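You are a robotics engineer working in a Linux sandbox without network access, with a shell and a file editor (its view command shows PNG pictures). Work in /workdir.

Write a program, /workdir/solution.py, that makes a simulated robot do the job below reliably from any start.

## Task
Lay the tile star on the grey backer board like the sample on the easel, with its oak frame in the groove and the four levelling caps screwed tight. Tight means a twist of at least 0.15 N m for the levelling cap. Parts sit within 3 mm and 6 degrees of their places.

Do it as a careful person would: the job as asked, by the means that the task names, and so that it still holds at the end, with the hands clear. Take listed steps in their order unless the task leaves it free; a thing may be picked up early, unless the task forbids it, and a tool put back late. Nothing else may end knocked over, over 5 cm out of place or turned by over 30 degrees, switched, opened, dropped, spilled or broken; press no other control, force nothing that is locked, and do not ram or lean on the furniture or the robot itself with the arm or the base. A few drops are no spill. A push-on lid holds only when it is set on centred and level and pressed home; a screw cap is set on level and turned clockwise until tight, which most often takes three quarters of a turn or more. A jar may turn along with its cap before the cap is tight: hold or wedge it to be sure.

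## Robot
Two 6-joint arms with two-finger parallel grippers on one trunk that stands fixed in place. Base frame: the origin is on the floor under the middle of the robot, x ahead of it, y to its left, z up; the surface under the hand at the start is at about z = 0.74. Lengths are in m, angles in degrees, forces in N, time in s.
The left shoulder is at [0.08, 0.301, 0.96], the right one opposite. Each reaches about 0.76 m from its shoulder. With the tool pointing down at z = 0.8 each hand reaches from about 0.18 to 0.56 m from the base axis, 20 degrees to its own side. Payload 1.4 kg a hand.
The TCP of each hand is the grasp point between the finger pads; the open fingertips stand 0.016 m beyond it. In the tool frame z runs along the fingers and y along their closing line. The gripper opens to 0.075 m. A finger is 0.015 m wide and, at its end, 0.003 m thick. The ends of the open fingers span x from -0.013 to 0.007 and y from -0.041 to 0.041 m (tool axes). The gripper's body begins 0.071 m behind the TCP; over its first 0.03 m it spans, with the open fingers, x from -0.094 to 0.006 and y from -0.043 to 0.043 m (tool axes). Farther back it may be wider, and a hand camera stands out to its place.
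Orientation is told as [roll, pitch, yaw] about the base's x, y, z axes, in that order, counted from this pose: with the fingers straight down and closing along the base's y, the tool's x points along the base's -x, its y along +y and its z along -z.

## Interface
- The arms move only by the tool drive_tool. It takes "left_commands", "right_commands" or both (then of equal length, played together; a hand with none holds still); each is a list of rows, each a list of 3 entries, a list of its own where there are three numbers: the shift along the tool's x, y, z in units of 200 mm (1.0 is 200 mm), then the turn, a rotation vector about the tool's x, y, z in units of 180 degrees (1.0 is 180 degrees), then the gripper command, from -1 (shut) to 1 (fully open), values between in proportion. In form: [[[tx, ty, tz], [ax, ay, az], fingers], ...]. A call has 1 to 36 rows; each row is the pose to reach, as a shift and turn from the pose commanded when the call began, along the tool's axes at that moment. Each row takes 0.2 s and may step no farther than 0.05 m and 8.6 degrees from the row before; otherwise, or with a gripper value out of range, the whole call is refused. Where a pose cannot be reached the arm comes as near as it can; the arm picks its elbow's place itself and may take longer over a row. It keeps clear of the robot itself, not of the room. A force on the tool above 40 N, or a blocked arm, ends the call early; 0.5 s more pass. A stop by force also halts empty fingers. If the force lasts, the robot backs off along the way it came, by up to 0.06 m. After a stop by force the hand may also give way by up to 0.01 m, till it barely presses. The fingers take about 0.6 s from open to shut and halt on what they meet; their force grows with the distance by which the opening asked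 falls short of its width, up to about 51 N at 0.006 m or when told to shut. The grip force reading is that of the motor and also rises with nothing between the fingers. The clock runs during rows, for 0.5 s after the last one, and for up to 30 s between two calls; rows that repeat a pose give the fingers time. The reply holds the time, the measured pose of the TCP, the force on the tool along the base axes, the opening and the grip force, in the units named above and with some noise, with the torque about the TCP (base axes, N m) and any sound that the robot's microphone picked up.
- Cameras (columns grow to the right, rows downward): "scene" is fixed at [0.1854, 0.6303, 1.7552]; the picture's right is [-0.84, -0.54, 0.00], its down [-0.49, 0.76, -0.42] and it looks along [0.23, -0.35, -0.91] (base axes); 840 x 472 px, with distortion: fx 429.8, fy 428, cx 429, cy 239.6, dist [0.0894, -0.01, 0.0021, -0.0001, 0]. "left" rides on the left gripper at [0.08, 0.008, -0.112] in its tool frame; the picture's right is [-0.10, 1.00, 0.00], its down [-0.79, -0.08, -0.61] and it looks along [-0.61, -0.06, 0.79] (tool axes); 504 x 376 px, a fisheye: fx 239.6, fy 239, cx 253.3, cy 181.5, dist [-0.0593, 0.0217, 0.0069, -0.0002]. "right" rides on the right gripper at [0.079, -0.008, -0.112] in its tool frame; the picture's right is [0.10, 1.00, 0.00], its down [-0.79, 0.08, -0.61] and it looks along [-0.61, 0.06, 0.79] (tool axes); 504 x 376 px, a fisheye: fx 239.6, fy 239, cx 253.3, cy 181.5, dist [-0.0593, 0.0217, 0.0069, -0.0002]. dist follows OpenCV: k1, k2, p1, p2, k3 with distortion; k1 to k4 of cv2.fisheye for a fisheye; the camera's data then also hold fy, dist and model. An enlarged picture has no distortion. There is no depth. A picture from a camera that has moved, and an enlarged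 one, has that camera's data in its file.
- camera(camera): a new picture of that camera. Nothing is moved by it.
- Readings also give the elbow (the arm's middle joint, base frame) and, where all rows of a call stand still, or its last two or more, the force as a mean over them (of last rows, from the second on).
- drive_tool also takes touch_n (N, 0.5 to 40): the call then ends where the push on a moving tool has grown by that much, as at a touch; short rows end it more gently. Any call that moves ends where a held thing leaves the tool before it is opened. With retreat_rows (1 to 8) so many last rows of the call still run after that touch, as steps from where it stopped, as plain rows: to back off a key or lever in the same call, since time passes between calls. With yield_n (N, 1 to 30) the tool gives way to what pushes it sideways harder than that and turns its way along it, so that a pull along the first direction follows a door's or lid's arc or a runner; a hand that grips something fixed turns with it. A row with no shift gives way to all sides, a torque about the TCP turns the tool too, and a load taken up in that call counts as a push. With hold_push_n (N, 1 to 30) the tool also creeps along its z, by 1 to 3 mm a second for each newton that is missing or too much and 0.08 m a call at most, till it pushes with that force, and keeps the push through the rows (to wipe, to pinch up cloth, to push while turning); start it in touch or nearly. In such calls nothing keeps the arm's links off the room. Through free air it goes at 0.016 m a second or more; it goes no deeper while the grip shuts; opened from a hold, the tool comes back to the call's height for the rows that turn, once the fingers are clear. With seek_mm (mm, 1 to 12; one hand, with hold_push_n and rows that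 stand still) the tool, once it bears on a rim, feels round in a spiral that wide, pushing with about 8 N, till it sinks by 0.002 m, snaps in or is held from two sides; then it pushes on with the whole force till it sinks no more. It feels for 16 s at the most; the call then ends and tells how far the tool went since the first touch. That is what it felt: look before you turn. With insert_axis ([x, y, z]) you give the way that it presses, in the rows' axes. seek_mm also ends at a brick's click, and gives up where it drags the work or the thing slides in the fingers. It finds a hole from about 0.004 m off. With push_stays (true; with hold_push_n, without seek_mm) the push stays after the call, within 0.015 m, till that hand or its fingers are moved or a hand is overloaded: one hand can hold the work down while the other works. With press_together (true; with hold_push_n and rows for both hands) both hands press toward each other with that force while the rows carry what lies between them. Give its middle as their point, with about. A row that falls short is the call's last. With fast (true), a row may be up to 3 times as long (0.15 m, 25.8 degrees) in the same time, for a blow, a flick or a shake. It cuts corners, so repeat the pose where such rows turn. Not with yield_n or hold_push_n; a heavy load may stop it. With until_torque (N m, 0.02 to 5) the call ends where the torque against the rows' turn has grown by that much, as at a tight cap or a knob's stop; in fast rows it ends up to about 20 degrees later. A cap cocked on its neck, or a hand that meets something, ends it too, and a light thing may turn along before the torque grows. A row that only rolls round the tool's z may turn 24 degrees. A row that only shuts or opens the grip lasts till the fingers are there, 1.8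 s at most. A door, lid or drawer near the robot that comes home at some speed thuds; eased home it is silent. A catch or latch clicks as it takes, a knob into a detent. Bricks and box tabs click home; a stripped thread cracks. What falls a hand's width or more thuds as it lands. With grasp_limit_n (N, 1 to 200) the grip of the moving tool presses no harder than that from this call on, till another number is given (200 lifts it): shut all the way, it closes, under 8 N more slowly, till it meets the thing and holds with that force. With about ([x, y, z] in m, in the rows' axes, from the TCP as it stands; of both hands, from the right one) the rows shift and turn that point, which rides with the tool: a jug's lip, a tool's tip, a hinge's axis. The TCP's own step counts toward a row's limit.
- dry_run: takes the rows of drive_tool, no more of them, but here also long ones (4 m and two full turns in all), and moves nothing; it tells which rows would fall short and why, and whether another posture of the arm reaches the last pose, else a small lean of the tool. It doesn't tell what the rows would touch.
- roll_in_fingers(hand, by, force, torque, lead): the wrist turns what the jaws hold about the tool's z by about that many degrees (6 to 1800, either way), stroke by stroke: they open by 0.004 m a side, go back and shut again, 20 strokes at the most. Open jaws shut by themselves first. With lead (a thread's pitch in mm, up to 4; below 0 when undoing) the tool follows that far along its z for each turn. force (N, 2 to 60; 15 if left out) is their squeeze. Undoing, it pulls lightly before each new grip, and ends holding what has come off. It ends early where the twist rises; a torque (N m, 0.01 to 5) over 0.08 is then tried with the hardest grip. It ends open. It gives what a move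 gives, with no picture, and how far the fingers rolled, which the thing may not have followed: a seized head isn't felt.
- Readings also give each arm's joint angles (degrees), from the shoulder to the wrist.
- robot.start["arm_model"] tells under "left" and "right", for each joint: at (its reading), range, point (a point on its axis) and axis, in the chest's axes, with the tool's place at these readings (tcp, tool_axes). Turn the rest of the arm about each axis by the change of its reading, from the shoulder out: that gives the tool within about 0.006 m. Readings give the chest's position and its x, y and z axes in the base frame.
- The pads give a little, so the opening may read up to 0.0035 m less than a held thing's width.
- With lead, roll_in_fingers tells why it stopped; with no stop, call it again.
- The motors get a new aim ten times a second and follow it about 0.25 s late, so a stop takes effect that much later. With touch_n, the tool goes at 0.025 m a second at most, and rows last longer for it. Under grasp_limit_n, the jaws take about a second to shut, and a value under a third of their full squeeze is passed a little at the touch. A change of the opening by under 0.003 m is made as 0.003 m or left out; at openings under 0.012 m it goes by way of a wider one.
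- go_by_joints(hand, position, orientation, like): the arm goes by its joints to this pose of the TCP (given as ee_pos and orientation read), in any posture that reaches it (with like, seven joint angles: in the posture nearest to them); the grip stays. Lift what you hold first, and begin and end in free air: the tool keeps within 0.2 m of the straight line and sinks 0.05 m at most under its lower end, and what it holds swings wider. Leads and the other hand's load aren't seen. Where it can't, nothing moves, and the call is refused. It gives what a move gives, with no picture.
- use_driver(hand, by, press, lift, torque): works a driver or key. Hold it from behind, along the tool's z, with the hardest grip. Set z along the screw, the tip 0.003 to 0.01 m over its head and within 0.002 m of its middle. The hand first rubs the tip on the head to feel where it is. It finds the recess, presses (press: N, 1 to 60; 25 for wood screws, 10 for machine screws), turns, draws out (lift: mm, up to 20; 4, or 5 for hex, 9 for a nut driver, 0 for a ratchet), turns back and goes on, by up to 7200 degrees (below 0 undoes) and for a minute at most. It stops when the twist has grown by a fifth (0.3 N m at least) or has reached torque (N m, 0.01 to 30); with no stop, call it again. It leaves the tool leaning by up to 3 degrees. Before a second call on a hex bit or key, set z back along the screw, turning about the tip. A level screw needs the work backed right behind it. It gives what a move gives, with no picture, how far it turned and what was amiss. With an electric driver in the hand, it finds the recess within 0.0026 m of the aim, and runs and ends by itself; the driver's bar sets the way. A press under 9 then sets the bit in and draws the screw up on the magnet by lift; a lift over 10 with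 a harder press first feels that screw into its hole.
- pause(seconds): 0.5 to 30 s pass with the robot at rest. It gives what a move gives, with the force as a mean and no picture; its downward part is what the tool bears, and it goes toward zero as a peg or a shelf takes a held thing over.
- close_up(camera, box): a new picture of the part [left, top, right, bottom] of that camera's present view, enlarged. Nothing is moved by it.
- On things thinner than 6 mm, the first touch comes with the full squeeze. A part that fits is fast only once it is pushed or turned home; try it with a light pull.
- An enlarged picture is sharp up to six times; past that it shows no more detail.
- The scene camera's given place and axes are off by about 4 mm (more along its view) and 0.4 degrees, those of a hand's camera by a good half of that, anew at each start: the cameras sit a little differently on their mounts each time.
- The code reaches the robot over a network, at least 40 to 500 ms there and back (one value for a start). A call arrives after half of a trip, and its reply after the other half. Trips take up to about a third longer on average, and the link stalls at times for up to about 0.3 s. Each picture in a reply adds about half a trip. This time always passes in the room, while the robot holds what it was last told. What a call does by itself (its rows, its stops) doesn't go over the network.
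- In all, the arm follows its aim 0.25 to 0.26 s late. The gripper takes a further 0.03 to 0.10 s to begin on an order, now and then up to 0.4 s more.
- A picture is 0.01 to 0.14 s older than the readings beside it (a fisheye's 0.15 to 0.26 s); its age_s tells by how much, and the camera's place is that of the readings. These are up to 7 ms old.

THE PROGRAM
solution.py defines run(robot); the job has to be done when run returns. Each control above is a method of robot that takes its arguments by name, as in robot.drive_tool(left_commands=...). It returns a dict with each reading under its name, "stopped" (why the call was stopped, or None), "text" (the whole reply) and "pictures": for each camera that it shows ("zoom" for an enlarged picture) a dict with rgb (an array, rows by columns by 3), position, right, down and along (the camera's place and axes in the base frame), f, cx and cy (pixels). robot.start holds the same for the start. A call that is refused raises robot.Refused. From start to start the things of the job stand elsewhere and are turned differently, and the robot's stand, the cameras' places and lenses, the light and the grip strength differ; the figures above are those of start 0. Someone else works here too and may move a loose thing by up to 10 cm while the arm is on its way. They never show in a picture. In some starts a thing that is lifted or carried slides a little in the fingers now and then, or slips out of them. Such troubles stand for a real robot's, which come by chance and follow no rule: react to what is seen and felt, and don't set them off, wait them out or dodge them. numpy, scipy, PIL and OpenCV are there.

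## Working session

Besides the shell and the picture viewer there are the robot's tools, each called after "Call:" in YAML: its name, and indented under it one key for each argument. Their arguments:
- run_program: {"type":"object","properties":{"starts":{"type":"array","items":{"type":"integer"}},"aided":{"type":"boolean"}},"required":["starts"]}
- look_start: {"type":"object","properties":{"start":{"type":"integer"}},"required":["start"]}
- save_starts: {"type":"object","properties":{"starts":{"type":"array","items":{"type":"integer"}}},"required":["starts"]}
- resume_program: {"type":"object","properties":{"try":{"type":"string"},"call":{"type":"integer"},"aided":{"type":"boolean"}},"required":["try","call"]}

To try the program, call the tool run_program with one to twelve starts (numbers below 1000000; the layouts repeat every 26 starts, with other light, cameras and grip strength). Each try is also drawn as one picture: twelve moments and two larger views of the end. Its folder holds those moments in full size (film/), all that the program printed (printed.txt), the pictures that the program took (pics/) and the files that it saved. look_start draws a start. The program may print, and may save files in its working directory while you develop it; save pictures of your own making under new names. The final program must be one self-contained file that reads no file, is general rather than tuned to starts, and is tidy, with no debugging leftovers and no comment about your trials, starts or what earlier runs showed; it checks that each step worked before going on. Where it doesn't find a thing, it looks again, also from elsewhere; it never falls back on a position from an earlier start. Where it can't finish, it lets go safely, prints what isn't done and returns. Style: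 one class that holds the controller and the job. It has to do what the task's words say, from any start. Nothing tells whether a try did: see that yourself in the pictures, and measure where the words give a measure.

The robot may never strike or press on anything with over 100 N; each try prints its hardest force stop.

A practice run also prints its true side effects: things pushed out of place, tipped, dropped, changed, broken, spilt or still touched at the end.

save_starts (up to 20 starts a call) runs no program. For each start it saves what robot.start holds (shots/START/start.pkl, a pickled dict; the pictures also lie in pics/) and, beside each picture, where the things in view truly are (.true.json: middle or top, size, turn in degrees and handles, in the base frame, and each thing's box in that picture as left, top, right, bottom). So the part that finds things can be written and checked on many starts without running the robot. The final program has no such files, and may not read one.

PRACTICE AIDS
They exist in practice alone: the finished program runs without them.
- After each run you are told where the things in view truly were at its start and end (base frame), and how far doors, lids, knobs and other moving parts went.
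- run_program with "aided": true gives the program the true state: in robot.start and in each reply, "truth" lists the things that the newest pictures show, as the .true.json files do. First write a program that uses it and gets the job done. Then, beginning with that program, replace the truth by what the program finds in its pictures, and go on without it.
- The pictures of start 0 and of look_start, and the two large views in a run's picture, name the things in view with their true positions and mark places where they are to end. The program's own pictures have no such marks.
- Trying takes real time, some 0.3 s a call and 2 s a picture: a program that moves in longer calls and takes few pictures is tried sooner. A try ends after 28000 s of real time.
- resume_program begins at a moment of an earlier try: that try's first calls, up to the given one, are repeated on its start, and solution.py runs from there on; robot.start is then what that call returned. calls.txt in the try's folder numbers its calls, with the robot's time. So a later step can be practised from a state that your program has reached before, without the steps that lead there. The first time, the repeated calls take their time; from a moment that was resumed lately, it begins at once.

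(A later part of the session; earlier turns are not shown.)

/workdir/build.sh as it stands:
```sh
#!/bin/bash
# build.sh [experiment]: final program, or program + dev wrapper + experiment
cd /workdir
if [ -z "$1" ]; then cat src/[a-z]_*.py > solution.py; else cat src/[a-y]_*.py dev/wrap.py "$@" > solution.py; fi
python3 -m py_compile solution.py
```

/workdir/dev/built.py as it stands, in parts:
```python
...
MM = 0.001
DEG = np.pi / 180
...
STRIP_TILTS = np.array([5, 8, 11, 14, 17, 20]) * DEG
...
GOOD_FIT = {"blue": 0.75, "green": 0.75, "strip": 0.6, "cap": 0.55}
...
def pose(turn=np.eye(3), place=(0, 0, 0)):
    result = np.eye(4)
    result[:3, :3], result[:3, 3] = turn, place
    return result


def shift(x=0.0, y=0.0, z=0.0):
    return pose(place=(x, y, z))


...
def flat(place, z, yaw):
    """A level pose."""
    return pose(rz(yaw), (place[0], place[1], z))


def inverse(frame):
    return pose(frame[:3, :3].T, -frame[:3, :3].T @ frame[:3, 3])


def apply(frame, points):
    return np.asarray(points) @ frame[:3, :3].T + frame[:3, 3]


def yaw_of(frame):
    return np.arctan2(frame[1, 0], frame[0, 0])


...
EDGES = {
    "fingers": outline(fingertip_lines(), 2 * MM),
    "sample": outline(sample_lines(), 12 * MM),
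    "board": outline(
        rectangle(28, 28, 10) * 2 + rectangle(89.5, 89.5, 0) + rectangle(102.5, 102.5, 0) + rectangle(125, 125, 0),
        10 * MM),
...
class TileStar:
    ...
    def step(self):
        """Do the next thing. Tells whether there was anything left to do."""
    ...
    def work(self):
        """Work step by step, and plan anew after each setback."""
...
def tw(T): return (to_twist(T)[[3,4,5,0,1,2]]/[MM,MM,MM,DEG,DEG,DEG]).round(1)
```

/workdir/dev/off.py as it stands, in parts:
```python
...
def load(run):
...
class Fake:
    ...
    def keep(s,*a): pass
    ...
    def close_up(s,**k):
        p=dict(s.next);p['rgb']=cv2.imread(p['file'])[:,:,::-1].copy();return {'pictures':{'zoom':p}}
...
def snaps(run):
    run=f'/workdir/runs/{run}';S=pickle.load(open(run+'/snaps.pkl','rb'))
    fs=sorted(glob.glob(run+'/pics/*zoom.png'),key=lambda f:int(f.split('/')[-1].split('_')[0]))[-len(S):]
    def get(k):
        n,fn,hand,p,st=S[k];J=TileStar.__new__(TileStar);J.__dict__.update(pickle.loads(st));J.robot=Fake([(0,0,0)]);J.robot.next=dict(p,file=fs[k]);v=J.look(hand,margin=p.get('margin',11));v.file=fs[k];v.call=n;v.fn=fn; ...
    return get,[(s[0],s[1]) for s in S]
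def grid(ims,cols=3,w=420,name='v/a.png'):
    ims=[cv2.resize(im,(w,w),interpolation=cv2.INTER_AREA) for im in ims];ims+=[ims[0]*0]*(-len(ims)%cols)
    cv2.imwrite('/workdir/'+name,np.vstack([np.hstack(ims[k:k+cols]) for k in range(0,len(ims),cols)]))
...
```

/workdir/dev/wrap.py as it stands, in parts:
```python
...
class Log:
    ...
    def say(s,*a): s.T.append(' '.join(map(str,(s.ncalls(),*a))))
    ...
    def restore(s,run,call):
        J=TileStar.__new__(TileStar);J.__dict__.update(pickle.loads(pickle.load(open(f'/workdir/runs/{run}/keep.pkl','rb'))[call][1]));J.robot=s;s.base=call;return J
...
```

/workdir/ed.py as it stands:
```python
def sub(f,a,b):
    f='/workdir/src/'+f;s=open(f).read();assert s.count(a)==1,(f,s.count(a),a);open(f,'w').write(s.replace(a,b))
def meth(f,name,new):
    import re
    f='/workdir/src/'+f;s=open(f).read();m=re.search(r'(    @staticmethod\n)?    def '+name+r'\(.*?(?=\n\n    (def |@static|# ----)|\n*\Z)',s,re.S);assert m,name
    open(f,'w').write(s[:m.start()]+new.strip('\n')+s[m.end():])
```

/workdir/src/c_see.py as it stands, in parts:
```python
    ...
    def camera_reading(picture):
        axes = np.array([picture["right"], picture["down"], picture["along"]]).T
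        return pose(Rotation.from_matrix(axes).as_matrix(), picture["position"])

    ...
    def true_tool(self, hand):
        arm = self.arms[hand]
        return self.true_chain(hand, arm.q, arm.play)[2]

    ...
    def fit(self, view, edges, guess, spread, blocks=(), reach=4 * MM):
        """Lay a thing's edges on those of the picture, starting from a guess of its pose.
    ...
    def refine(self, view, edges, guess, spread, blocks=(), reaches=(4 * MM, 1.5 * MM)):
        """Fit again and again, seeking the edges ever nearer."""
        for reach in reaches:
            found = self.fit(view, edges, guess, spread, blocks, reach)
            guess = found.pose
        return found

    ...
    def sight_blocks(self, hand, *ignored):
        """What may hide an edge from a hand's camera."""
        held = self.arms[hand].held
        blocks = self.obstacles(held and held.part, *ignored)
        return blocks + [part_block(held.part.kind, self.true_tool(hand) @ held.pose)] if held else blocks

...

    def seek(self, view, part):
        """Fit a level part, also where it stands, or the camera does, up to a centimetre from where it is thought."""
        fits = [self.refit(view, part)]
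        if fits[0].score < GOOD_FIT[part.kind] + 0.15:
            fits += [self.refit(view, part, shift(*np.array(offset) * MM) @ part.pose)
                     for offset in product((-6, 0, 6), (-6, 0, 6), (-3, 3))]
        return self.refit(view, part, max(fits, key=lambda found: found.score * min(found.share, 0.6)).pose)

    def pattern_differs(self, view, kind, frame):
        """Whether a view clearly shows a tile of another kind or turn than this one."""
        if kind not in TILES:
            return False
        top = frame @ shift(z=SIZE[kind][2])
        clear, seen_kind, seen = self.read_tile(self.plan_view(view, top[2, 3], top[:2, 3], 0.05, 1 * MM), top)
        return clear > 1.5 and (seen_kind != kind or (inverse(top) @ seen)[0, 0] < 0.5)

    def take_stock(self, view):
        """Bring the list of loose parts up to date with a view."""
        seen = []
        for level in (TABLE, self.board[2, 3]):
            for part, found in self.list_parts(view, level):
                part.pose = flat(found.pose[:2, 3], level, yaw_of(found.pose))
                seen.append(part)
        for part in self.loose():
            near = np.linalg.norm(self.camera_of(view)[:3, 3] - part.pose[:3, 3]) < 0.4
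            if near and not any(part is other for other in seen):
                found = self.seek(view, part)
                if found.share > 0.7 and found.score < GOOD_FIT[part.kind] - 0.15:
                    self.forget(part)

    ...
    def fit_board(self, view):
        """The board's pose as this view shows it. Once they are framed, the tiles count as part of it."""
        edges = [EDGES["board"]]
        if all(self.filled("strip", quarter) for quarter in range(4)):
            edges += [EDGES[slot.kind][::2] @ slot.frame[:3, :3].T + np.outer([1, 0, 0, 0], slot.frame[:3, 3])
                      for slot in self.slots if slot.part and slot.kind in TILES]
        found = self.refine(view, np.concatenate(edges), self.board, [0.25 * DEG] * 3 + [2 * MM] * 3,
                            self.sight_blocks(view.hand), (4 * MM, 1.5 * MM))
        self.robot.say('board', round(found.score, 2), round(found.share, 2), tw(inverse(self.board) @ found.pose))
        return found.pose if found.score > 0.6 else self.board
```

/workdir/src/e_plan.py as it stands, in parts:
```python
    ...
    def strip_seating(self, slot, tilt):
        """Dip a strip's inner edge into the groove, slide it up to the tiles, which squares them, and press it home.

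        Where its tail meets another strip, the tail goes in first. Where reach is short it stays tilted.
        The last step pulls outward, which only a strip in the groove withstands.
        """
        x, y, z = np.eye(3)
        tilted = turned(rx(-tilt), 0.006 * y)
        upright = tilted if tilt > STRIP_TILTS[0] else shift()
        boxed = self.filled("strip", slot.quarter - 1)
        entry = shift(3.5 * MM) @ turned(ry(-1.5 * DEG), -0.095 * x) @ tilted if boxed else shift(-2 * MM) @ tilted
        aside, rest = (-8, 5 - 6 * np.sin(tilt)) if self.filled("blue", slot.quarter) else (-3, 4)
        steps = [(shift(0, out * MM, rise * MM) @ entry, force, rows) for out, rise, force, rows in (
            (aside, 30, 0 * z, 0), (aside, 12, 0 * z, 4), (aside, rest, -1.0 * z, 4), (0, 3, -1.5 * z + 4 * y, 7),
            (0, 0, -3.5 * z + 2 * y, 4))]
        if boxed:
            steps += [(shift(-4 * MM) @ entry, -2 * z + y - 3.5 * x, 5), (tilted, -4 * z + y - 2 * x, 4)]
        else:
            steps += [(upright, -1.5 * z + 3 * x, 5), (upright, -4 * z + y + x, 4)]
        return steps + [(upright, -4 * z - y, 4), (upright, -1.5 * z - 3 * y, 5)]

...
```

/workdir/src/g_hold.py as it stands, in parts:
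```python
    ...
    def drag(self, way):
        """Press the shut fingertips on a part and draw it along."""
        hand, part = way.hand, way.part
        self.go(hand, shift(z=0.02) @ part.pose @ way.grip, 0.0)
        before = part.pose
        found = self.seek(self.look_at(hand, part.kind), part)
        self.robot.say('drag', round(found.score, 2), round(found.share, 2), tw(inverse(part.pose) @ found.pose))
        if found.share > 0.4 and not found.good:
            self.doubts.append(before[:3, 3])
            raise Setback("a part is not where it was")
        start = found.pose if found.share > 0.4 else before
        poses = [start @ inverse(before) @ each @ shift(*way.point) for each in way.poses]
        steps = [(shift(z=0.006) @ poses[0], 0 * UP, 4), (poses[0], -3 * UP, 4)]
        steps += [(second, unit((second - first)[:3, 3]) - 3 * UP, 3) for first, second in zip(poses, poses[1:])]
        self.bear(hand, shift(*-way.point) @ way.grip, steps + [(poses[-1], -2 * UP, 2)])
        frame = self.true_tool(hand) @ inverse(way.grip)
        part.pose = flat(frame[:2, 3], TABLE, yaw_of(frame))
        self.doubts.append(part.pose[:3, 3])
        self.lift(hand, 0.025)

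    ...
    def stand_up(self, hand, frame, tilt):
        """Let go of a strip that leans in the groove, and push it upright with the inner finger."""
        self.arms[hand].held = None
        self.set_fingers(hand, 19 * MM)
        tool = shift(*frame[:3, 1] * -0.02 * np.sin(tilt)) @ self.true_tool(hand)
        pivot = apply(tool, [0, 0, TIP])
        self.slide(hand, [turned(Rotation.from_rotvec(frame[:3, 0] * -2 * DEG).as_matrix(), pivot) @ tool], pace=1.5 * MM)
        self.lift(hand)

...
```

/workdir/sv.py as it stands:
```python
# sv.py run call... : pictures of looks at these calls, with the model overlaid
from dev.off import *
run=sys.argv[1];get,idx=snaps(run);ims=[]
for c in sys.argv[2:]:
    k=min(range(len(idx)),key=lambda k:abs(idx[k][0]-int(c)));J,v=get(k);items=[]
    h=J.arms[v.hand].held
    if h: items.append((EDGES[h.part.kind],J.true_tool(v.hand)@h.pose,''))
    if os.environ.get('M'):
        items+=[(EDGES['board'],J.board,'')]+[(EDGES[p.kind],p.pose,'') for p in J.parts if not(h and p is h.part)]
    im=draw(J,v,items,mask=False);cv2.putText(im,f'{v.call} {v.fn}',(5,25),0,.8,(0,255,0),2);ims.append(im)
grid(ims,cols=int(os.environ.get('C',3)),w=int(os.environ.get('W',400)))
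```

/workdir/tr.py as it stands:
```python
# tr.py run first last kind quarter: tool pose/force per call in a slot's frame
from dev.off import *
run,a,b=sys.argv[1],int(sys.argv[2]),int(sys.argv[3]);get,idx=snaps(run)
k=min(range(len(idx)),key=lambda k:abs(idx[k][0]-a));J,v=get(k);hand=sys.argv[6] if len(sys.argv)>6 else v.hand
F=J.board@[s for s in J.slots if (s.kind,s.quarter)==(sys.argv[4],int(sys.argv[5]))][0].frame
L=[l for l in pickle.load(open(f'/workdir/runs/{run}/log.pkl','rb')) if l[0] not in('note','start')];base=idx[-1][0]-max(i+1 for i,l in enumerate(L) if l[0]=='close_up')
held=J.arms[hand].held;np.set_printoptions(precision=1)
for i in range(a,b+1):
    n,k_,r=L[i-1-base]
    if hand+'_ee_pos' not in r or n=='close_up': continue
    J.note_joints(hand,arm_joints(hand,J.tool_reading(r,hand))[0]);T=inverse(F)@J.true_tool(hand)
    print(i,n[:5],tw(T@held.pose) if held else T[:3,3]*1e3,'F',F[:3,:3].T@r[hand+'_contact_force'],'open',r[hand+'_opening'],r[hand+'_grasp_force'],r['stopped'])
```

Call:
run_program:
  starts: [4]

```text
start 4: the program ran to its end; ended at 710 s after 325 calls; force stops 0; side effects: none; picture: runs/023_start4/film.png
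truly, at the start (base frame, m): blue and white tile middle [0.384, 0.159, 0.745], turned -96.0 degrees; green and white tile middle [0.758, -0.355, 0.745], turned 156.0 degrees; oak frame strip middle [0.531, 0.169, 0.752], turned 164.0 degrees; blue and white tile middle [0.395, 0.023, 0.745], turned -52.0 degrees; green and white tile middle [0.643, -0.539, 0.745], turned -130.0 degrees; oak frame strip middle [0.525, -0.365, 0.752], turned 78.0 degrees; blue and white tile middle [0.566, 0.261, 0.745], turned 41.0 degrees; green and white tile middle [0.389, -0.132, 0.745], turned -54.0 degrees; oak frame strip middle [0.696, 0.075, 0.752], turned 178.0 degrees; blue and white tile middle [0.45, 0.29, 0.745], turned -154.0 degrees; green and white tile middle [0.722, -0.222, 0.745], turned 175.0 degrees; oak frame strip middle [0.597, -0.325, 0.752], turned -93.0 degrees; levelling cap middle [0.508, 0.393, 0.751], turned 85.0 degrees; levelling cap middle [0.408, -0.284, 0.751], turned 157.0 degrees; levelling cap middle [0.78, 0.205, 0.751], turned 73.0 degrees; levelling cap middle [0.375, -0.215, 0.751], turned -114.0 degrees
truly, at the end (base frame, m): blue and white tile middle [0.565, -0.154, 0.761], turned 180.0 degrees; green and white tile middle [0.758, -0.355, 0.745], turned 156.0 degrees; oak frame strip middle [0.531, 0.169, 0.752], turned 164.0 degrees; blue and white tile middle [0.502, -0.091, 0.761], turned 91.0 degrees; green and white tile middle [0.643, -0.539, 0.745], turned -130.0 degrees; oak frame strip middle [0.652, -0.085, 0.762], turned 91.0 degrees; blue and white tile middle [0.588, 0.11, 0.757], turned 23.0 degrees; green and white tile middle [0.389, -0.132, 0.745], turned -54.0 degrees; oak frame strip middle [0.696, 0.074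, 0.752], turned 179.0 degrees; blue and white tile middle [0.565, -0.027, 0.761], turned 0.0 degrees; green and white tile middle [0.722, -0.222, 0.745], turned 175.0 degrees; oak frame strip middle [0.597, -0.325, 0.752], turned -93.0 degrees; levelling cap middle [0.508, 0.393, 0.751], turned 85.0 degrees; levelling cap middle [0.408, -0.284, 0.751], turned 157.0 degrees; levelling cap middle [0.78, 0.205, 0.751], turned 73.0 degrees; levelling cap middle [0.375, -0.215, 0.751], turned -114.0 degrees
117 Setback: a part slipped out of the fingers
127 Setback: a part slipped out of the fingers
193 Setback: there is no clear way
226 Setback: there is no clear way
259 Setback: there is no clear way
292 Setback: there is no clear way
325 Setback: there is no clear way
325 Not finished: too much went wrong
```

```bash
cd /workdir; awk '$1<200' runs/023_start4/say.txt | cut -c1-200; export OMP_NUM_THREADS=1; python3 tr.py 023_start4 66 72 strip 0; python3 -c "
from dev.off import *
print(snaps('023_start4')[1][26:60])"
```

```text
60 seen 0.77 1.0 [ 0.2  0.  -3.1  0.   0.   0.1]
62 down [-1.6  0.1 -1. ]
64 SEAT strip 0 right 42 20 4.2
66 held 0.93 0.93 [0.4 0.5 0.9 0.  0.7 0.3]
66 board 0.9 0.57 [ 3.2  0.4 -1.  -0.   0.5 -0.1]
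69 miss [-1.9 -7.1 -0.1 -1.4  0.2 -0.2]
74 board 0.89 0.6 [ 5.8  0.4 -0.7 -0.   0.5 -0.2]
74 END s0:0.47/0.8/6.9[-4.3  3.8  0.  -0.5 -0.   0.9]
78 board 0.93 0.79 [0.2 0.4 0.6 0.3 0.  0.1]
78 board 0.9 0.85 [ 1.3  0.3 -0.   0.2  0.2  0.1]
78 INSPECT s0:0.74/0.4/2.8,0.55/0.6/5.9
80 seen 0.97 1.0 [-0.5  0.9  3.3  0.   0.   0.3]
82 down [ 0.4 -0.3 -0.4]
84 SEAT blue 2 right 0 0 1.5
87 held 0.89 0.89 [-0.6  0.8  0.2  0.6 -0.3 -0.1]
87 board 0.83 0.4 [1.9 0.9 0.3 0.1 0.  0.2]
89 miss [ 0.1  0.7 -0.3  0.1 -0.3 -0.2]
92 board 0.82 0.45 [1.8 0.4 0.1 0.  0.1 0. ]
92 END b2:0.94/1.0/3.5[ 2.3  1.2 -0.1  0.   0.1  1.5]
95 seen 0.97 1.0 [-2.   0.8  4.9  0.   0.  -0.1]
97 down [-0.3 -0.2  0.2]
99 SEAT blue 3 right 36 0 1.2
101 held 0.96 0.96 [-0.7  0.4  0.1  0.6  0.6 -0.1]
101 board 0.98 0.12 [-0.2  0.7 -1.9  0.2  0.4 -0.1]
103 miss [-1.7 -0.5  0.9  0.  -0.   0.1]
106 board 0.73 0.42 [-0.7  1.5 -0.8  0.2  0.3  0. ]
106 END b3:0.97/1.0/2.7[ 2.6  0.4 -0.2  0.3 -0.2 -0.1] s0:0.73/0.6/6.9
110 board 0.9 0.79 [0.3 0.7 0.4 0.3 0.1 0.1]
110 board 0.86 0.85 [ 1.1  0.4 -0.1  0.2  0.2  0.1]
110 INSPECT b2:0.98/1.0/3.1,0.97/1.0/3.1 b3:0.96/1.0/3.2,0.96/1.0/2.4 s0:0.74/0.4/2.8,0.55/0.6/5.6
113 seen 0.96 1.0 [-0.9 -0.3 -0.8  0.   0.   0. ]
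115 down [-0.1 -0.4  0.8]
117 !! Setback: a part slipped out of the fingers
122 seen 0.96 1.0 [-0.1 -0.6 -0.9  0.   0.   0.1]
124 down [-0.2  0.5 -0.7]
126 SEAT blue 1 left 42 0 1.7
127 !! Setback: a part slipped out of the fingers
130 STAGE blue [0.46 0.29] [0.45 0.29] 3.3
132 seen 0.95 1.0 [ 0.4 -0.6 -0.6  0.   0.   0. ]
134 down [-0.4 -0.4 -1. ]
141 seen 0.94 1.0 [-0.4  0.4 -1.3  0.   0.  -0.4]
143 seen 0.96 1.0 [ 0.1  0.8 -2.2  0.   0.   0.6]
145 down [-0.9  0.  -0.4]
147 SEAT blue 1 left 42 0 1.7
149 held 0.92 0.92 [-0.6  0.2 -0.9  0.4 -0.4  0.3]
149 board 0.8 0.36 [ 0.5 -0.4  0.2 -0.1  0.3 -0.1]
151 miss [-1.5  0.  -0.2  0.   0.5  0.3]
154 board 0.72 0.44 [-0.1 -1.6  0.4 -0.   0.3 -0.2]
154 END b1:0.93/1.0/2.6[ 2.2 -0.3 -0.  -0.3 -0.   0.6] s0:0.42/0.5/11.3
159 board 0.88 0.8 [0.6 0.5 0.4 0.2 0.  0. ]
159 board 0.86 0.84 [0.9 0.4 0.2 0.2 0.2 0.1]
159 INSPECT b1:0.96/1.0/2.1,0.96/1.0/2.9 b2:0.98/1.0/3.2,0.97/1.0/3.1 b3:0.96/1.0/3.3,0.95/1.0/2.3 s0:0.77/0.4/3.0,0.54/0.6/5.9
193 !! Setback: there is no clear way
67 drive [ -3.2   4.   11.8 -16.5  -0.   -0. ] F [-0.3 -0.1  1. ] open 0.011 50.3 None
68 drive [ -1.5  -8.5  -0.1 -20.4  -0.7  -0.4] F [-0.7  7.9  0.7] open 0.011 49.9 None
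69 drive [ -2.  -10.4   1.7 -21.   -0.5  -0.5] F [-0.6  0.2  1.8] open 0.011 49.9 None
70 drive [ -1.3  -9.3   1.7 -20.6  -0.6  -0.3] F [ 0.8 -0.8  0.1] open 0.011 50.3 None
71 drive [ -1.3  -9.1   1.4 -20.6  -0.6  -0.2] F [-0.2 -0.3  0.7] open 0.019 0.1 None
72 drive [ -1.5 -16.4   2.4 -22.9  -0.5  -0.2] F [-0.3  2.4 -0.1] open 0.019 0.4 None
[(57, 'get_ready'), (60, 'find_again'), (66, 'seat'), (74, 'seat'), (76, 'view_of'), (78, 'view_of'), (80, 'find_again'), (87, 'seat'), (92, 'seat'), (95, 'find_again'), (101, 'seat'), (106, 'seat'), (108, 'view_of'), (110, 'view_of'), (113, 'find_again'), (120, 'view_of'), (122, 'find_again'), (130, 'view_of'), (132, 'find_again'), (141, 'find_again'), (143, 'find_again'), (149, 'seat'), (154, 'seat'), (157, 'view_of'), (159, 'view_of'), (162, 'search'), (164, 'search'), (166, 'search'), (168, 'search'), (170, 'search'), (173, 'search'), (175, 'search'), (177, 'search'), (179, 'search')]
```

```bash
cd /workdir && export OMP_NUM_THREADS=1; python3 sv.py 023_start4 66 74 78 120 130 157; python3 - <<'EOF'
import pickle
L=[l for l in pickle.load(open('/workdir/runs/023_start4/log.pkl','rb')) if l[0] not in('note','start')]
for i in (116,117,125,126,127): print(i,L[i-1][0],len(L[i-1][1].get('left_commands',[])),L[i-1][2]['stopped'],[l for l in L[i-1][2]['text'].split('\n') if 'left_op' in l or 'left_gr' in l or 'sound' in l or 'left_ee' in l or ':' not in l[:25]])
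EOF
```

```text
116 drive_tool 2 None ['left_ee_pos: [0.5601, 0.2545, 0.7602]', 'left_opening: 0.055', 'left_grasp_force: 50.0', "left joints allow a turn about the tool's z of: [170.0, -70.0]"]
117 drive_tool 7 stopped in row 7 (left hand): the held thing left the tool; the commanded pose is now the measured one ['left_ee_pos: [0.5618, 0.2543, 0.7959]', 'left_opening: 0.0', 'left_grasp_force: 35.0', "left joints allow a turn about the tool's z of: [170.0, -70.0]", 'stopped in row 7 (left hand): the held thing left the tool; the commanded pose is now the measured one']
125 drive_tool 2 None ['left_ee_pos: [0.5563, 0.2552, 0.7578]', 'left_opening: 0.055', 'left_grasp_force: 49.6', "left joints allow a turn about the tool's z of: [170.0, -70.0]"]
126 drive_tool 8 None ['left_ee_pos: [0.5566, 0.2554, 0.792]', 'left_opening: 0.055', 'left_grasp_force: 50.3', "left joints allow a turn about the tool's z of: [170.0, -70.0]"]
127 drive_tool 12 stopped in row 8 (left hand): the held thing left the tool; the commanded pose is now the measured one ['left_ee_pos: [0.5725, 0.0287, 0.8078]', 'left_opening: 0.0', 'left_grasp_force: 31.1', "left joints allow a turn about the tool's z of: [150.0, -80.0]", 'stopped in row 8 (left hand): the held thing left the tool; the commanded pose is now the measured one']
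```

View /workdir/v/a.png

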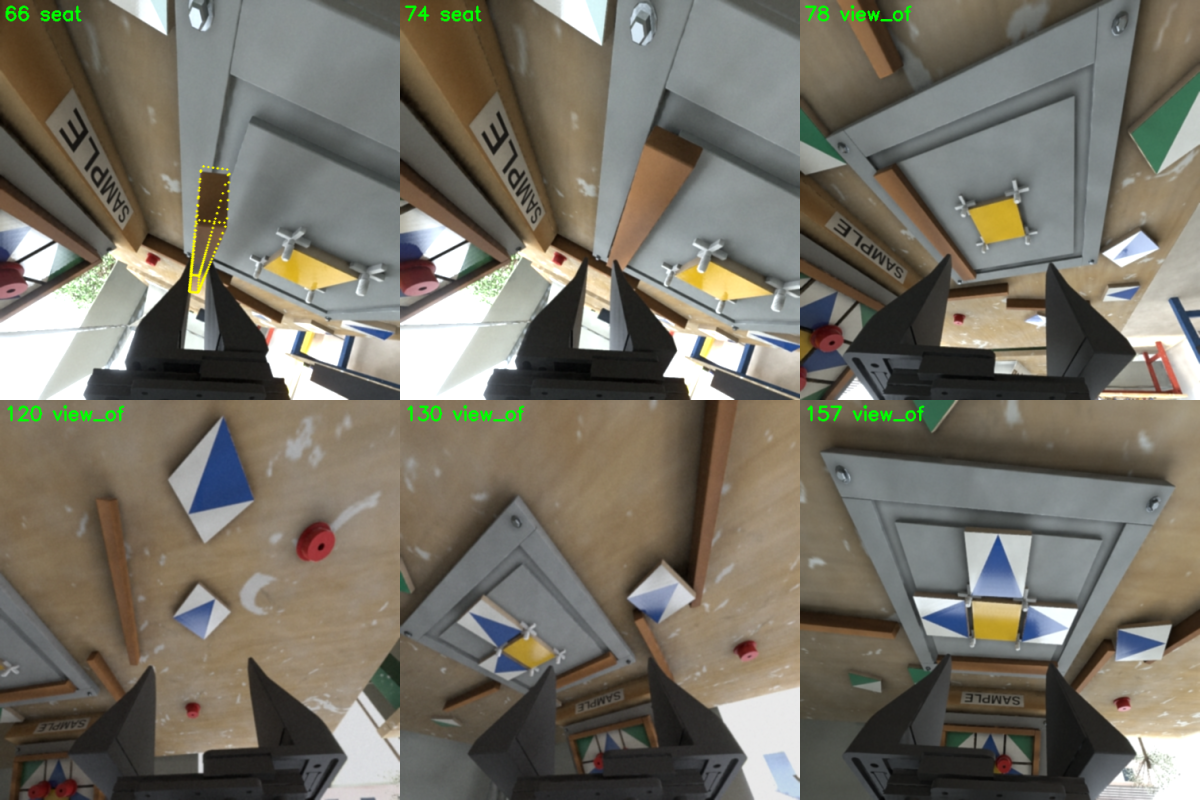

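```bash
cd /workdir
cat > dev/e14.py <<'EOF'
def main(rb):
    J=rb.restore('023_start4',58)
    P=rb.start['pictures'].get('scene') or rb.camera(camera='scene')['pictures']['scene']
    X=apply(inverse(J.camera_reading(P)),[0.661,-0.02,0.765]);u=X[:2]/X[2]*P['f']+[P['cx'],P['cy']]
    def shot(): rb.close_up(camera='scene',box=[int(u[0]-28),int(u[1]-28),int(u[0]+28),int(u[1]+28)])
    for name in('bear','set_fingers','slide'):
        def w(hand,*a,_f=getattr(TileStar,name),_n=name,**k):
            if _n=='bear':
                for st in a[1]: r=_f(J,hand,a[0],[st],**k);shot();rb.say('step',tw(inverse(J.board@J.slots[8].frame)@J.true_tool(hand)@inverse(a[0])))
                return r
            r=_f(J,hand,*a,**k)
            if J.true_tool(hand)[0,3]>.64: shot()
            return r
        setattr(J,name,w)
    J.step()
EOF
./build.sh dev/e14.py
```

```text
(no output)
```

Call:
resume_program:
  try: "023_start4"
  call: 58

```text
start 4: the program crashed; ended at 188 s after 71 calls; force stops 0; side effects: star strip2 is still touched; picture: runs/024_start4/film.png
truly, at the start (base frame, m): blue and white tile middle [0.384, 0.159, 0.745], turned -96.0 degrees; green and white tile middle [0.758, -0.355, 0.745], turned 156.0 degrees; oak frame strip middle [0.531, 0.169, 0.752], turned 164.0 degrees; blue and white tile middle [0.395, 0.023, 0.745], turned -52.0 degrees; green and white tile middle [0.643, -0.539, 0.745], turned -130.0 degrees; oak frame strip middle [0.525, -0.365, 0.752], turned 78.0 degrees; blue and white tile middle [0.566, 0.261, 0.745], turned 41.0 degrees; green and white tile middle [0.389, -0.132, 0.745], turned -54.0 degrees; oak frame strip middle [0.696, 0.075, 0.752], turned 178.0 degrees; blue and white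 tile middle [0.45, 0.29, 0.745], turned -154.0 degrees; green and white tile middle [0.722, -0.222, 0.745], turned 175.0 degrees; oak frame strip middle [0.597, -0.325, 0.752], turned -93.0 degrees; levelling cap middle [0.508, 0.393, 0.751], turned 85.0 degrees; levelling cap middle [0.408, -0.284, 0.751], turned 157.0 degrees; levelling cap middle [0.78, 0.205, 0.751], turned 73.0 degrees; levelling cap middle [0.375, -0.215, 0.751], turned -114.0 degrees
truly, at the end (base frame, m): blue and white tile middle [0.384, 0.159, 0.745], turned -96.0 degrees; green and white tile middle [0.758, -0.355, 0.745], turned 156.0 degrees; oak frame strip middle [0.531, 0.169, 0.752], turned 164.0 degrees; blue and white tile middle [0.395, 0.023, 0.745], turned -52.0 degrees; green and white tile middle [0.643, -0.539, 0.745], turned -130.0 degrees; oak frame strip middle [0.654, -0.088, 0.792], turned 90.0 degrees; blue and white tile middle [0.566, 0.261, 0.745], turned 41.0 degrees; green and white tile middle [0.389, -0.132, 0.745], turned -54.0 degrees; oak frame strip middle [0.696, 0.075, 0.752], turned 178.0 degrees; blue and white tile middle [0.45, 0.29, 0.745], turned -154.0 degrees; green and white tile middle [0.722, -0.222, 0.745], turned 175.0 degrees; oak frame strip middle [0.597, -0.325, 0.752], turned -93.0 degrees; levelling cap middle [0.508, 0.393, 0.751], turned 85.0 degrees; levelling cap middle [0.408, -0.284, 0.751], turned 157.0 degrees; levelling cap middle [0.78, 0.205, 0.751], turned 73.0 degrees; levelling cap middle [0.375, -0.215, 0.751], turned -114.0 degrees
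Traceback (most recent call last):
  File "solution.py", line 1768, in run
    try: main(rb)
         ~~~~^^^^
  File "solution.py", line 1784, in main
    J.step()
    ~~~~~~^^
  File "solution.py", line 1695, in step
    self.fill(slots)
    ~~~~~~~~~^^^^^^^
  File "solution.py", line 1643, in fill
    return self.seat(start.hand, slots)
           ~~~~~~~~~^^^^^^^^^^^^^^^^^^^
  File "solution.py", line 1544, in seat
    raise Setback("the part does not go home")
<run_path>.Setback: the part does not go home
```

```bash
cd /workdir && cat runs/024_start4/say.txt | cut -c1-150; ls runs/024_start4/pics | tail -50 | tr '\n' ' '; cat > sp.py <<'EOF'
# sp.py run first count [cols] [w]: raw pictures of a run (by order), as a grid
from dev.off import *
fs=sorted(glob.glob(f'/workdir/runs/{sys.argv[1]}/pics/*zoom.png'),key=lambda f:int(f.split('/')[-1].split('_')[0]));a=int(sys.argv[2]);fs=fs[a:][:int(sys.argv[3])];ims=[]
for f in fs:
    im=cv2.imread(f);im=np.clip(im*(120/max(np.median(im),30)),0,255).astype(np.uint8);cv2.putText(im,f.split('/')[-1].split('_')[0],(5,35),0,1.2,(0,255,0),2);ims.append(im)
grid(ims,int(sys.argv[4]) if len(sys.argv)>4 else 4,int(sys.argv[5]) if len(sys.argv)>5 else 300)
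EOF
python3 sp.py 024_start4 0 12
```

```text
61 seen 0.82 1.0 [ 0.3 -0.2 -3.1  0.   0.   0.1]
63 down [-2.6  0.8 -1.6]
65 SEAT strip 0 right 42 20 4.2
67 held 0.93 0.93 [0.3 0.5 1.3 0.  0.8 0.3]
67 board 0.88 0.57 [ 4.   0.6 -0.8 -0.   0.5 -0.1]
71 step [ -1.6  -5.4  11.6 -19.5  -0.1  -0.1]
73 step [ -2.3  -9.    1.8 -19.8   0.3   0. ]
75 step [ -0.7  -8.1   6.8 -21.3  -0.4  -0. ]
77 step [ -1.9  -3.5   0.2 -19.5   0.1  -0. ]
79 step [  4.2  -4.8   1.5 -19.9  -0.4   0.2]
81 step [  2.9  -3.9   0.3 -20.   -0.1   0.1]
83 step [  0.9  -5.4  -0.1 -20.    0.2  -0.1]
85 step [ -5.7 -11.3   4.1 -21.2   0.7  -0.7]
85 miss [-6.2 -8.5  0.9 -1.7  0.7 -0.5]
88 held 0.93 0.93 [0.3 0.5 1.2 0.1 0.8 0.3]
88 board 0.36 0.56 [ 0.4  1.4 -0.5 -0.1 -0.1 -0.2]
92 step [ -2.4  -1.3  12.4 -19.8   0.1   0. ]
94 step [ -1.9  -4.4   2.8 -20.2   0.   -0.2]
96 step [ -0.5  -1.1   2.3 -20.6  -0.2   0.1]
98 step [ -1.2  -1.5  -0.1 -20.8   0.    0. ]
100 step [  3.6  -2.1   2.1 -20.9  -0.5   0.2]
102 step [  2.   -2.    0.6 -20.6   0.    0.1]
104 step [  0.1  -3.    0.1 -20.9   0.2  -0.1]
106 step [ -8.  -10.    5.4 -21.9   1.2  -0.6]
106 miss [ -8.  -10.9  -0.4  -1.9   1.3  -0.4]
109 held 0.93 0.93 [0.3 0.5 1.2 0.1 0.7 0.3]
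109 board 0.87 0.56 [ 4.   0.3 -0.7 -0.1  0.5 -0.1]
113 step [ -2.2  -7.1  15.8 -20.   -0.1  -0. ]
115 step [ -3.6  -1.7  -5.3 -17.8   0.4  -0.1]
117 step [ -1.2  -4.5   1.2 -19.9  -0.1   0. ]
119 step [ -1.6  -3.5  -0.  -19.6   0.   -0. ]
121 step [  4.4  -5.1   2.1 -19.9  -0.5   0.2]
123 step [  2.7  -3.8   0.1 -20.1  -0.1   0.1]
125 step [  0.4  -4.9  -0.2 -20.1   0.2  -0.1]
127 step [ -3.4 -12.1   3.6 -21.1   0.2  -0.3]
127 miss [-3.6 -9.   0.  -1.6  0.2 -0.2]
102_zoom.json 102_zoom.png 104_zoom.json 104_zoom.png 107_zoom.json 107_zoom.png 108_zoom.json 108_zoom.png 110_zoom.json 110_zoom.png 112_zoom.json 112_zoom.png 114_zoom.json 114_zoom.png 117_zoom.json 117_zoom.png 119_zoom.json 119_zoom.png 121_zoom.json 121_zoom.png 123_zoom.json 123_zoom.png 125_zoom.json 125_zoom.png 128_zoom.json 128_zoom.png 130_zoom.json 130_zoom.png 131_zoom.json 131_zoom.png 133_zoom.json 133_zoom.png 135_zoom.json 135_zoom.png 138_zoom.json 138_zoom.png 140_zoom.json 140_zoom.png 142_zoom.json 142_zoom.png 144_zoom.json 144_zoom.png 147_zoom.json 147_zoom.png 149_zoom.json 149_zoom.png 151_zoom.json 151_zoom.png 153_zoom.json 153_zoom.png 
```

View /workdir/v/a.png

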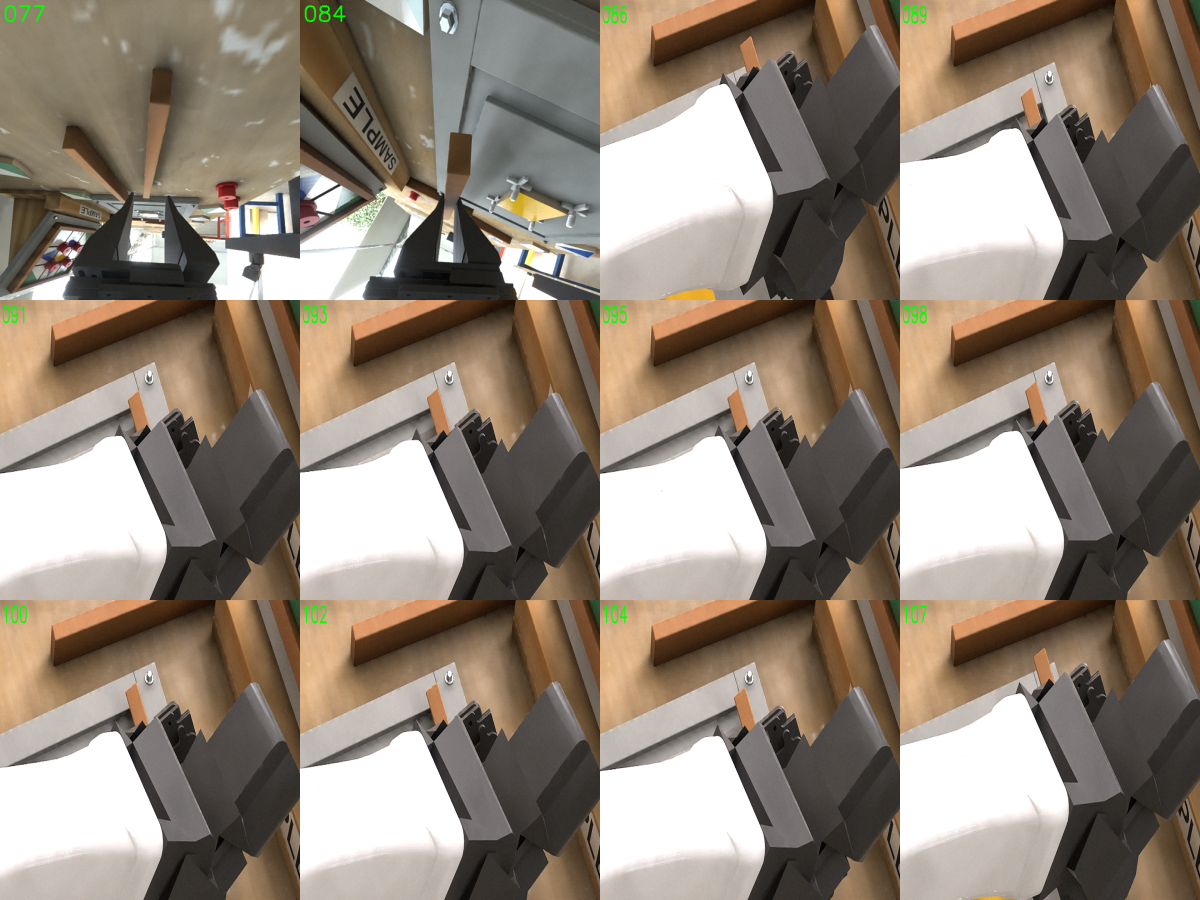

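```bash
cd /workdir && python3 - <<'EOF'
from ed import *
sub('e_plan.py','''        The last step pulls outward, which only a strip in the groove withstands.''','''        Unless it is steeply tilted, the last step pulls it outward, which only a strip in the groove withstands.''')
sub('e_plan.py','''        return steps + [(upright, -4 * z - y, 4), (upright, -1.5 * z - 3 * y, 5)]''','''        if tilt > STRIP_TILTS[1]:
            return steps + [(upright, -2 * z + y, 3)]
        return steps + [(upright, -4 * z - y, 4), (upright, -1.5 * z - 3 * y, 5)]''')
sub('g_hold.py','frame[:3, 1] * -0.02 * np.sin(tilt)','frame[:3, 1] * -(4 + 10 * np.sin(tilt)) * MM')
meth('c_see.py','refit','''
    def seek(self, view, edges, guess, spread, blocks, enough):
        """Fit a thing, also where it stands, or the camera does, up to a centimetre from where it is thought."""
        found = self.refine(view, edges, guess, spread, blocks)
        if found.score < enough:
            fits = [self.refine(view, edges, shift(*np.array(offset) * MM) @ guess, spread, blocks)
                    for offset in product((-5, 0, 5), (-5, 0, 5), (-3, 3))]
            found = max([found, *fits], key=lambda fit: fit.score * min(fit.share / (found.share + 1e-9), 1))
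        return self.refine(view, edges, found.pose, spread, blocks, (1.5 * MM,))

    def refit(self, view, part, guess=None):
        """Fit a level part that stands about where it is listed."""
        found = self.seek(view, EDGES[part.kind], part.pose if guess is None else guess,
                          [0.3 * DEG, 0.3 * DEG, 3 * DEG, 4 * MM, 4 * MM, 0.7 * MM], self.sight_blocks(view.hand, part),
                          GOOD_FIT[part.kind] + 0.1)
        found.pose = flat(found.pose[:2, 3], found.pose[2, 3], yaw_of(found.pose))
        found.good = found.score > GOOD_FIT[part.kind]
        return found
''')
s=open('/workdir/src/c_see.py').read();i=s.index('    def seek(self, view, part):');j=s.index('    def pattern_differs');open('/workdir/src/c_see.py','w').write(s[:i]+s[j:])
sub('g_hold.py','self.seek(view, part)','self.refit(view, part)')
sub('g_hold.py','self.seek(self.look_at','self.refit(self.look_at')
sub('c_see.py','self.seek(view, part)','self.refit(view, part)')
sub('c_see.py','''self.refine(view, np.concatenate(edges), self.board, [0.25 * DEG] * 3 + [2 * MM] * 3,
                            self.sight_blocks(view.hand), (4 * MM, 1.5 * MM))''','''self.seek(view, np.concatenate(edges), self.board, [0.25 * DEG] * 3 + [2 * MM] * 3,
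                          self.sight_blocks(view.hand), 0.75)''')
EOF
cat > dev/res.py <<'EOF'
def main(rb):
    J=rb.restore(RUN,CALL)
    try:
        if STEPS:
            for k in range(STEPS):
                rb.keep(J)
                try: J.step()
                except Setback as e: print('Setback',e)
        else: J.work()
    except Unfinished as e: print('Not finished',e)
EOF
cat > rb.sh <<'EOF'
#!/bin/bash
# rb.sh run call [steps]: build a resume program
cd /workdir; echo "RUN,CALL,STEPS='$1',$2,${3:-0}" > dev/resarg.py; ./build.sh dev/resarg.py dev/res.py; python3 -c "
import pickle;print(sorted(pickle.load(open('runs/$1/keep.pkl','rb'))))"
EOF
chmod +x rb.sh; ./rb.sh 023_start4 58 1
```

```text
[58, 74, 78, 92, 106, 110, 117, 120, 127, 130, 141, 154, 159, 193, 226, 259, 292]
```

Call:
resume_program:
  try: "023_start4"
  call: 58

```text
start 4: the program ran to its end; ended at 139 s after 15 calls; force stops 0; side effects: none; picture: runs/025_start4/film.png
truly, at the start (base frame, m): blue and white tile middle [0.384, 0.159, 0.745], turned -96.0 degrees; green and white tile middle [0.758, -0.355, 0.745], turned 156.0 degrees; oak frame strip middle [0.531, 0.169, 0.752], turned 164.0 degrees; blue and white tile middle [0.395, 0.023, 0.745], turned -52.0 degrees; green and white tile middle [0.643, -0.539, 0.745], turned -130.0 degrees; oak frame strip middle [0.525, -0.365, 0.752], turned 78.0 degrees; blue and white tile middle [0.566, 0.261, 0.745], turned 41.0 degrees; green and white tile middle [0.389, -0.132, 0.745], turned -54.0 degrees; oak frame strip middle [0.696, 0.075, 0.752], turned 178.0 degrees; blue and white tile middle [0.45, 0.29, 0.745], turned -154.0 degrees; green and white tile middle [0.722, -0.222, 0.745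], turned 175.0 degrees; oak frame strip middle [0.597, -0.325, 0.752], turned -93.0 degrees; levelling cap middle [0.508, 0.393, 0.751], turned 85.0 degrees; levelling cap middle [0.408, -0.284, 0.751], turned 157.0 degrees; levelling cap middle [0.78, 0.205, 0.751], turned 73.0 degrees; levelling cap middle [0.375, -0.215, 0.751], turned -114.0 degrees
truly, at the end (base frame, m): blue and white tile middle [0.384, 0.159, 0.745], turned -96.0 degrees; green and white tile middle [0.758, -0.355, 0.745], turned 156.0 degrees; oak frame strip middle [0.531, 0.169, 0.752], turned 164.0 degrees; blue and white tile middle [0.395, 0.023, 0.745], turned -52.0 degrees; green and white tile middle [0.643, -0.539, 0.745], turned -130.0 degrees; oak frame strip middle [0.666, -0.07, 0.768], turned 90.0 degrees; blue and white tile middle [0.566, 0.261, 0.745], turned 41.0 degrees; green and white tile middle [0.389, -0.132, 0.745], turned -54.0 degrees; oak frame strip middle [0.696, 0.075, 0.752], turned 178.0 degrees; blue and white tile middle [0.45, 0.29, 0.745], turned -154.0 degrees; green and white tile middle [0.722, -0.222, 0.745], turned 175.0 degrees; oak frame strip middle [0.597, -0.325, 0.752], turned -93.0 degrees; levelling cap middle [0.508, 0.393, 0.751], turned 85.0 degrees; levelling cap middle [0.408, -0.284, 0.751], turned 157.0 degrees; levelling cap middle [0.78, 0.205, 0.751], turned 73.0 degrees; levelling cap middle [0.375, -0.215, 0.751], turned -114.0 degrees
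```

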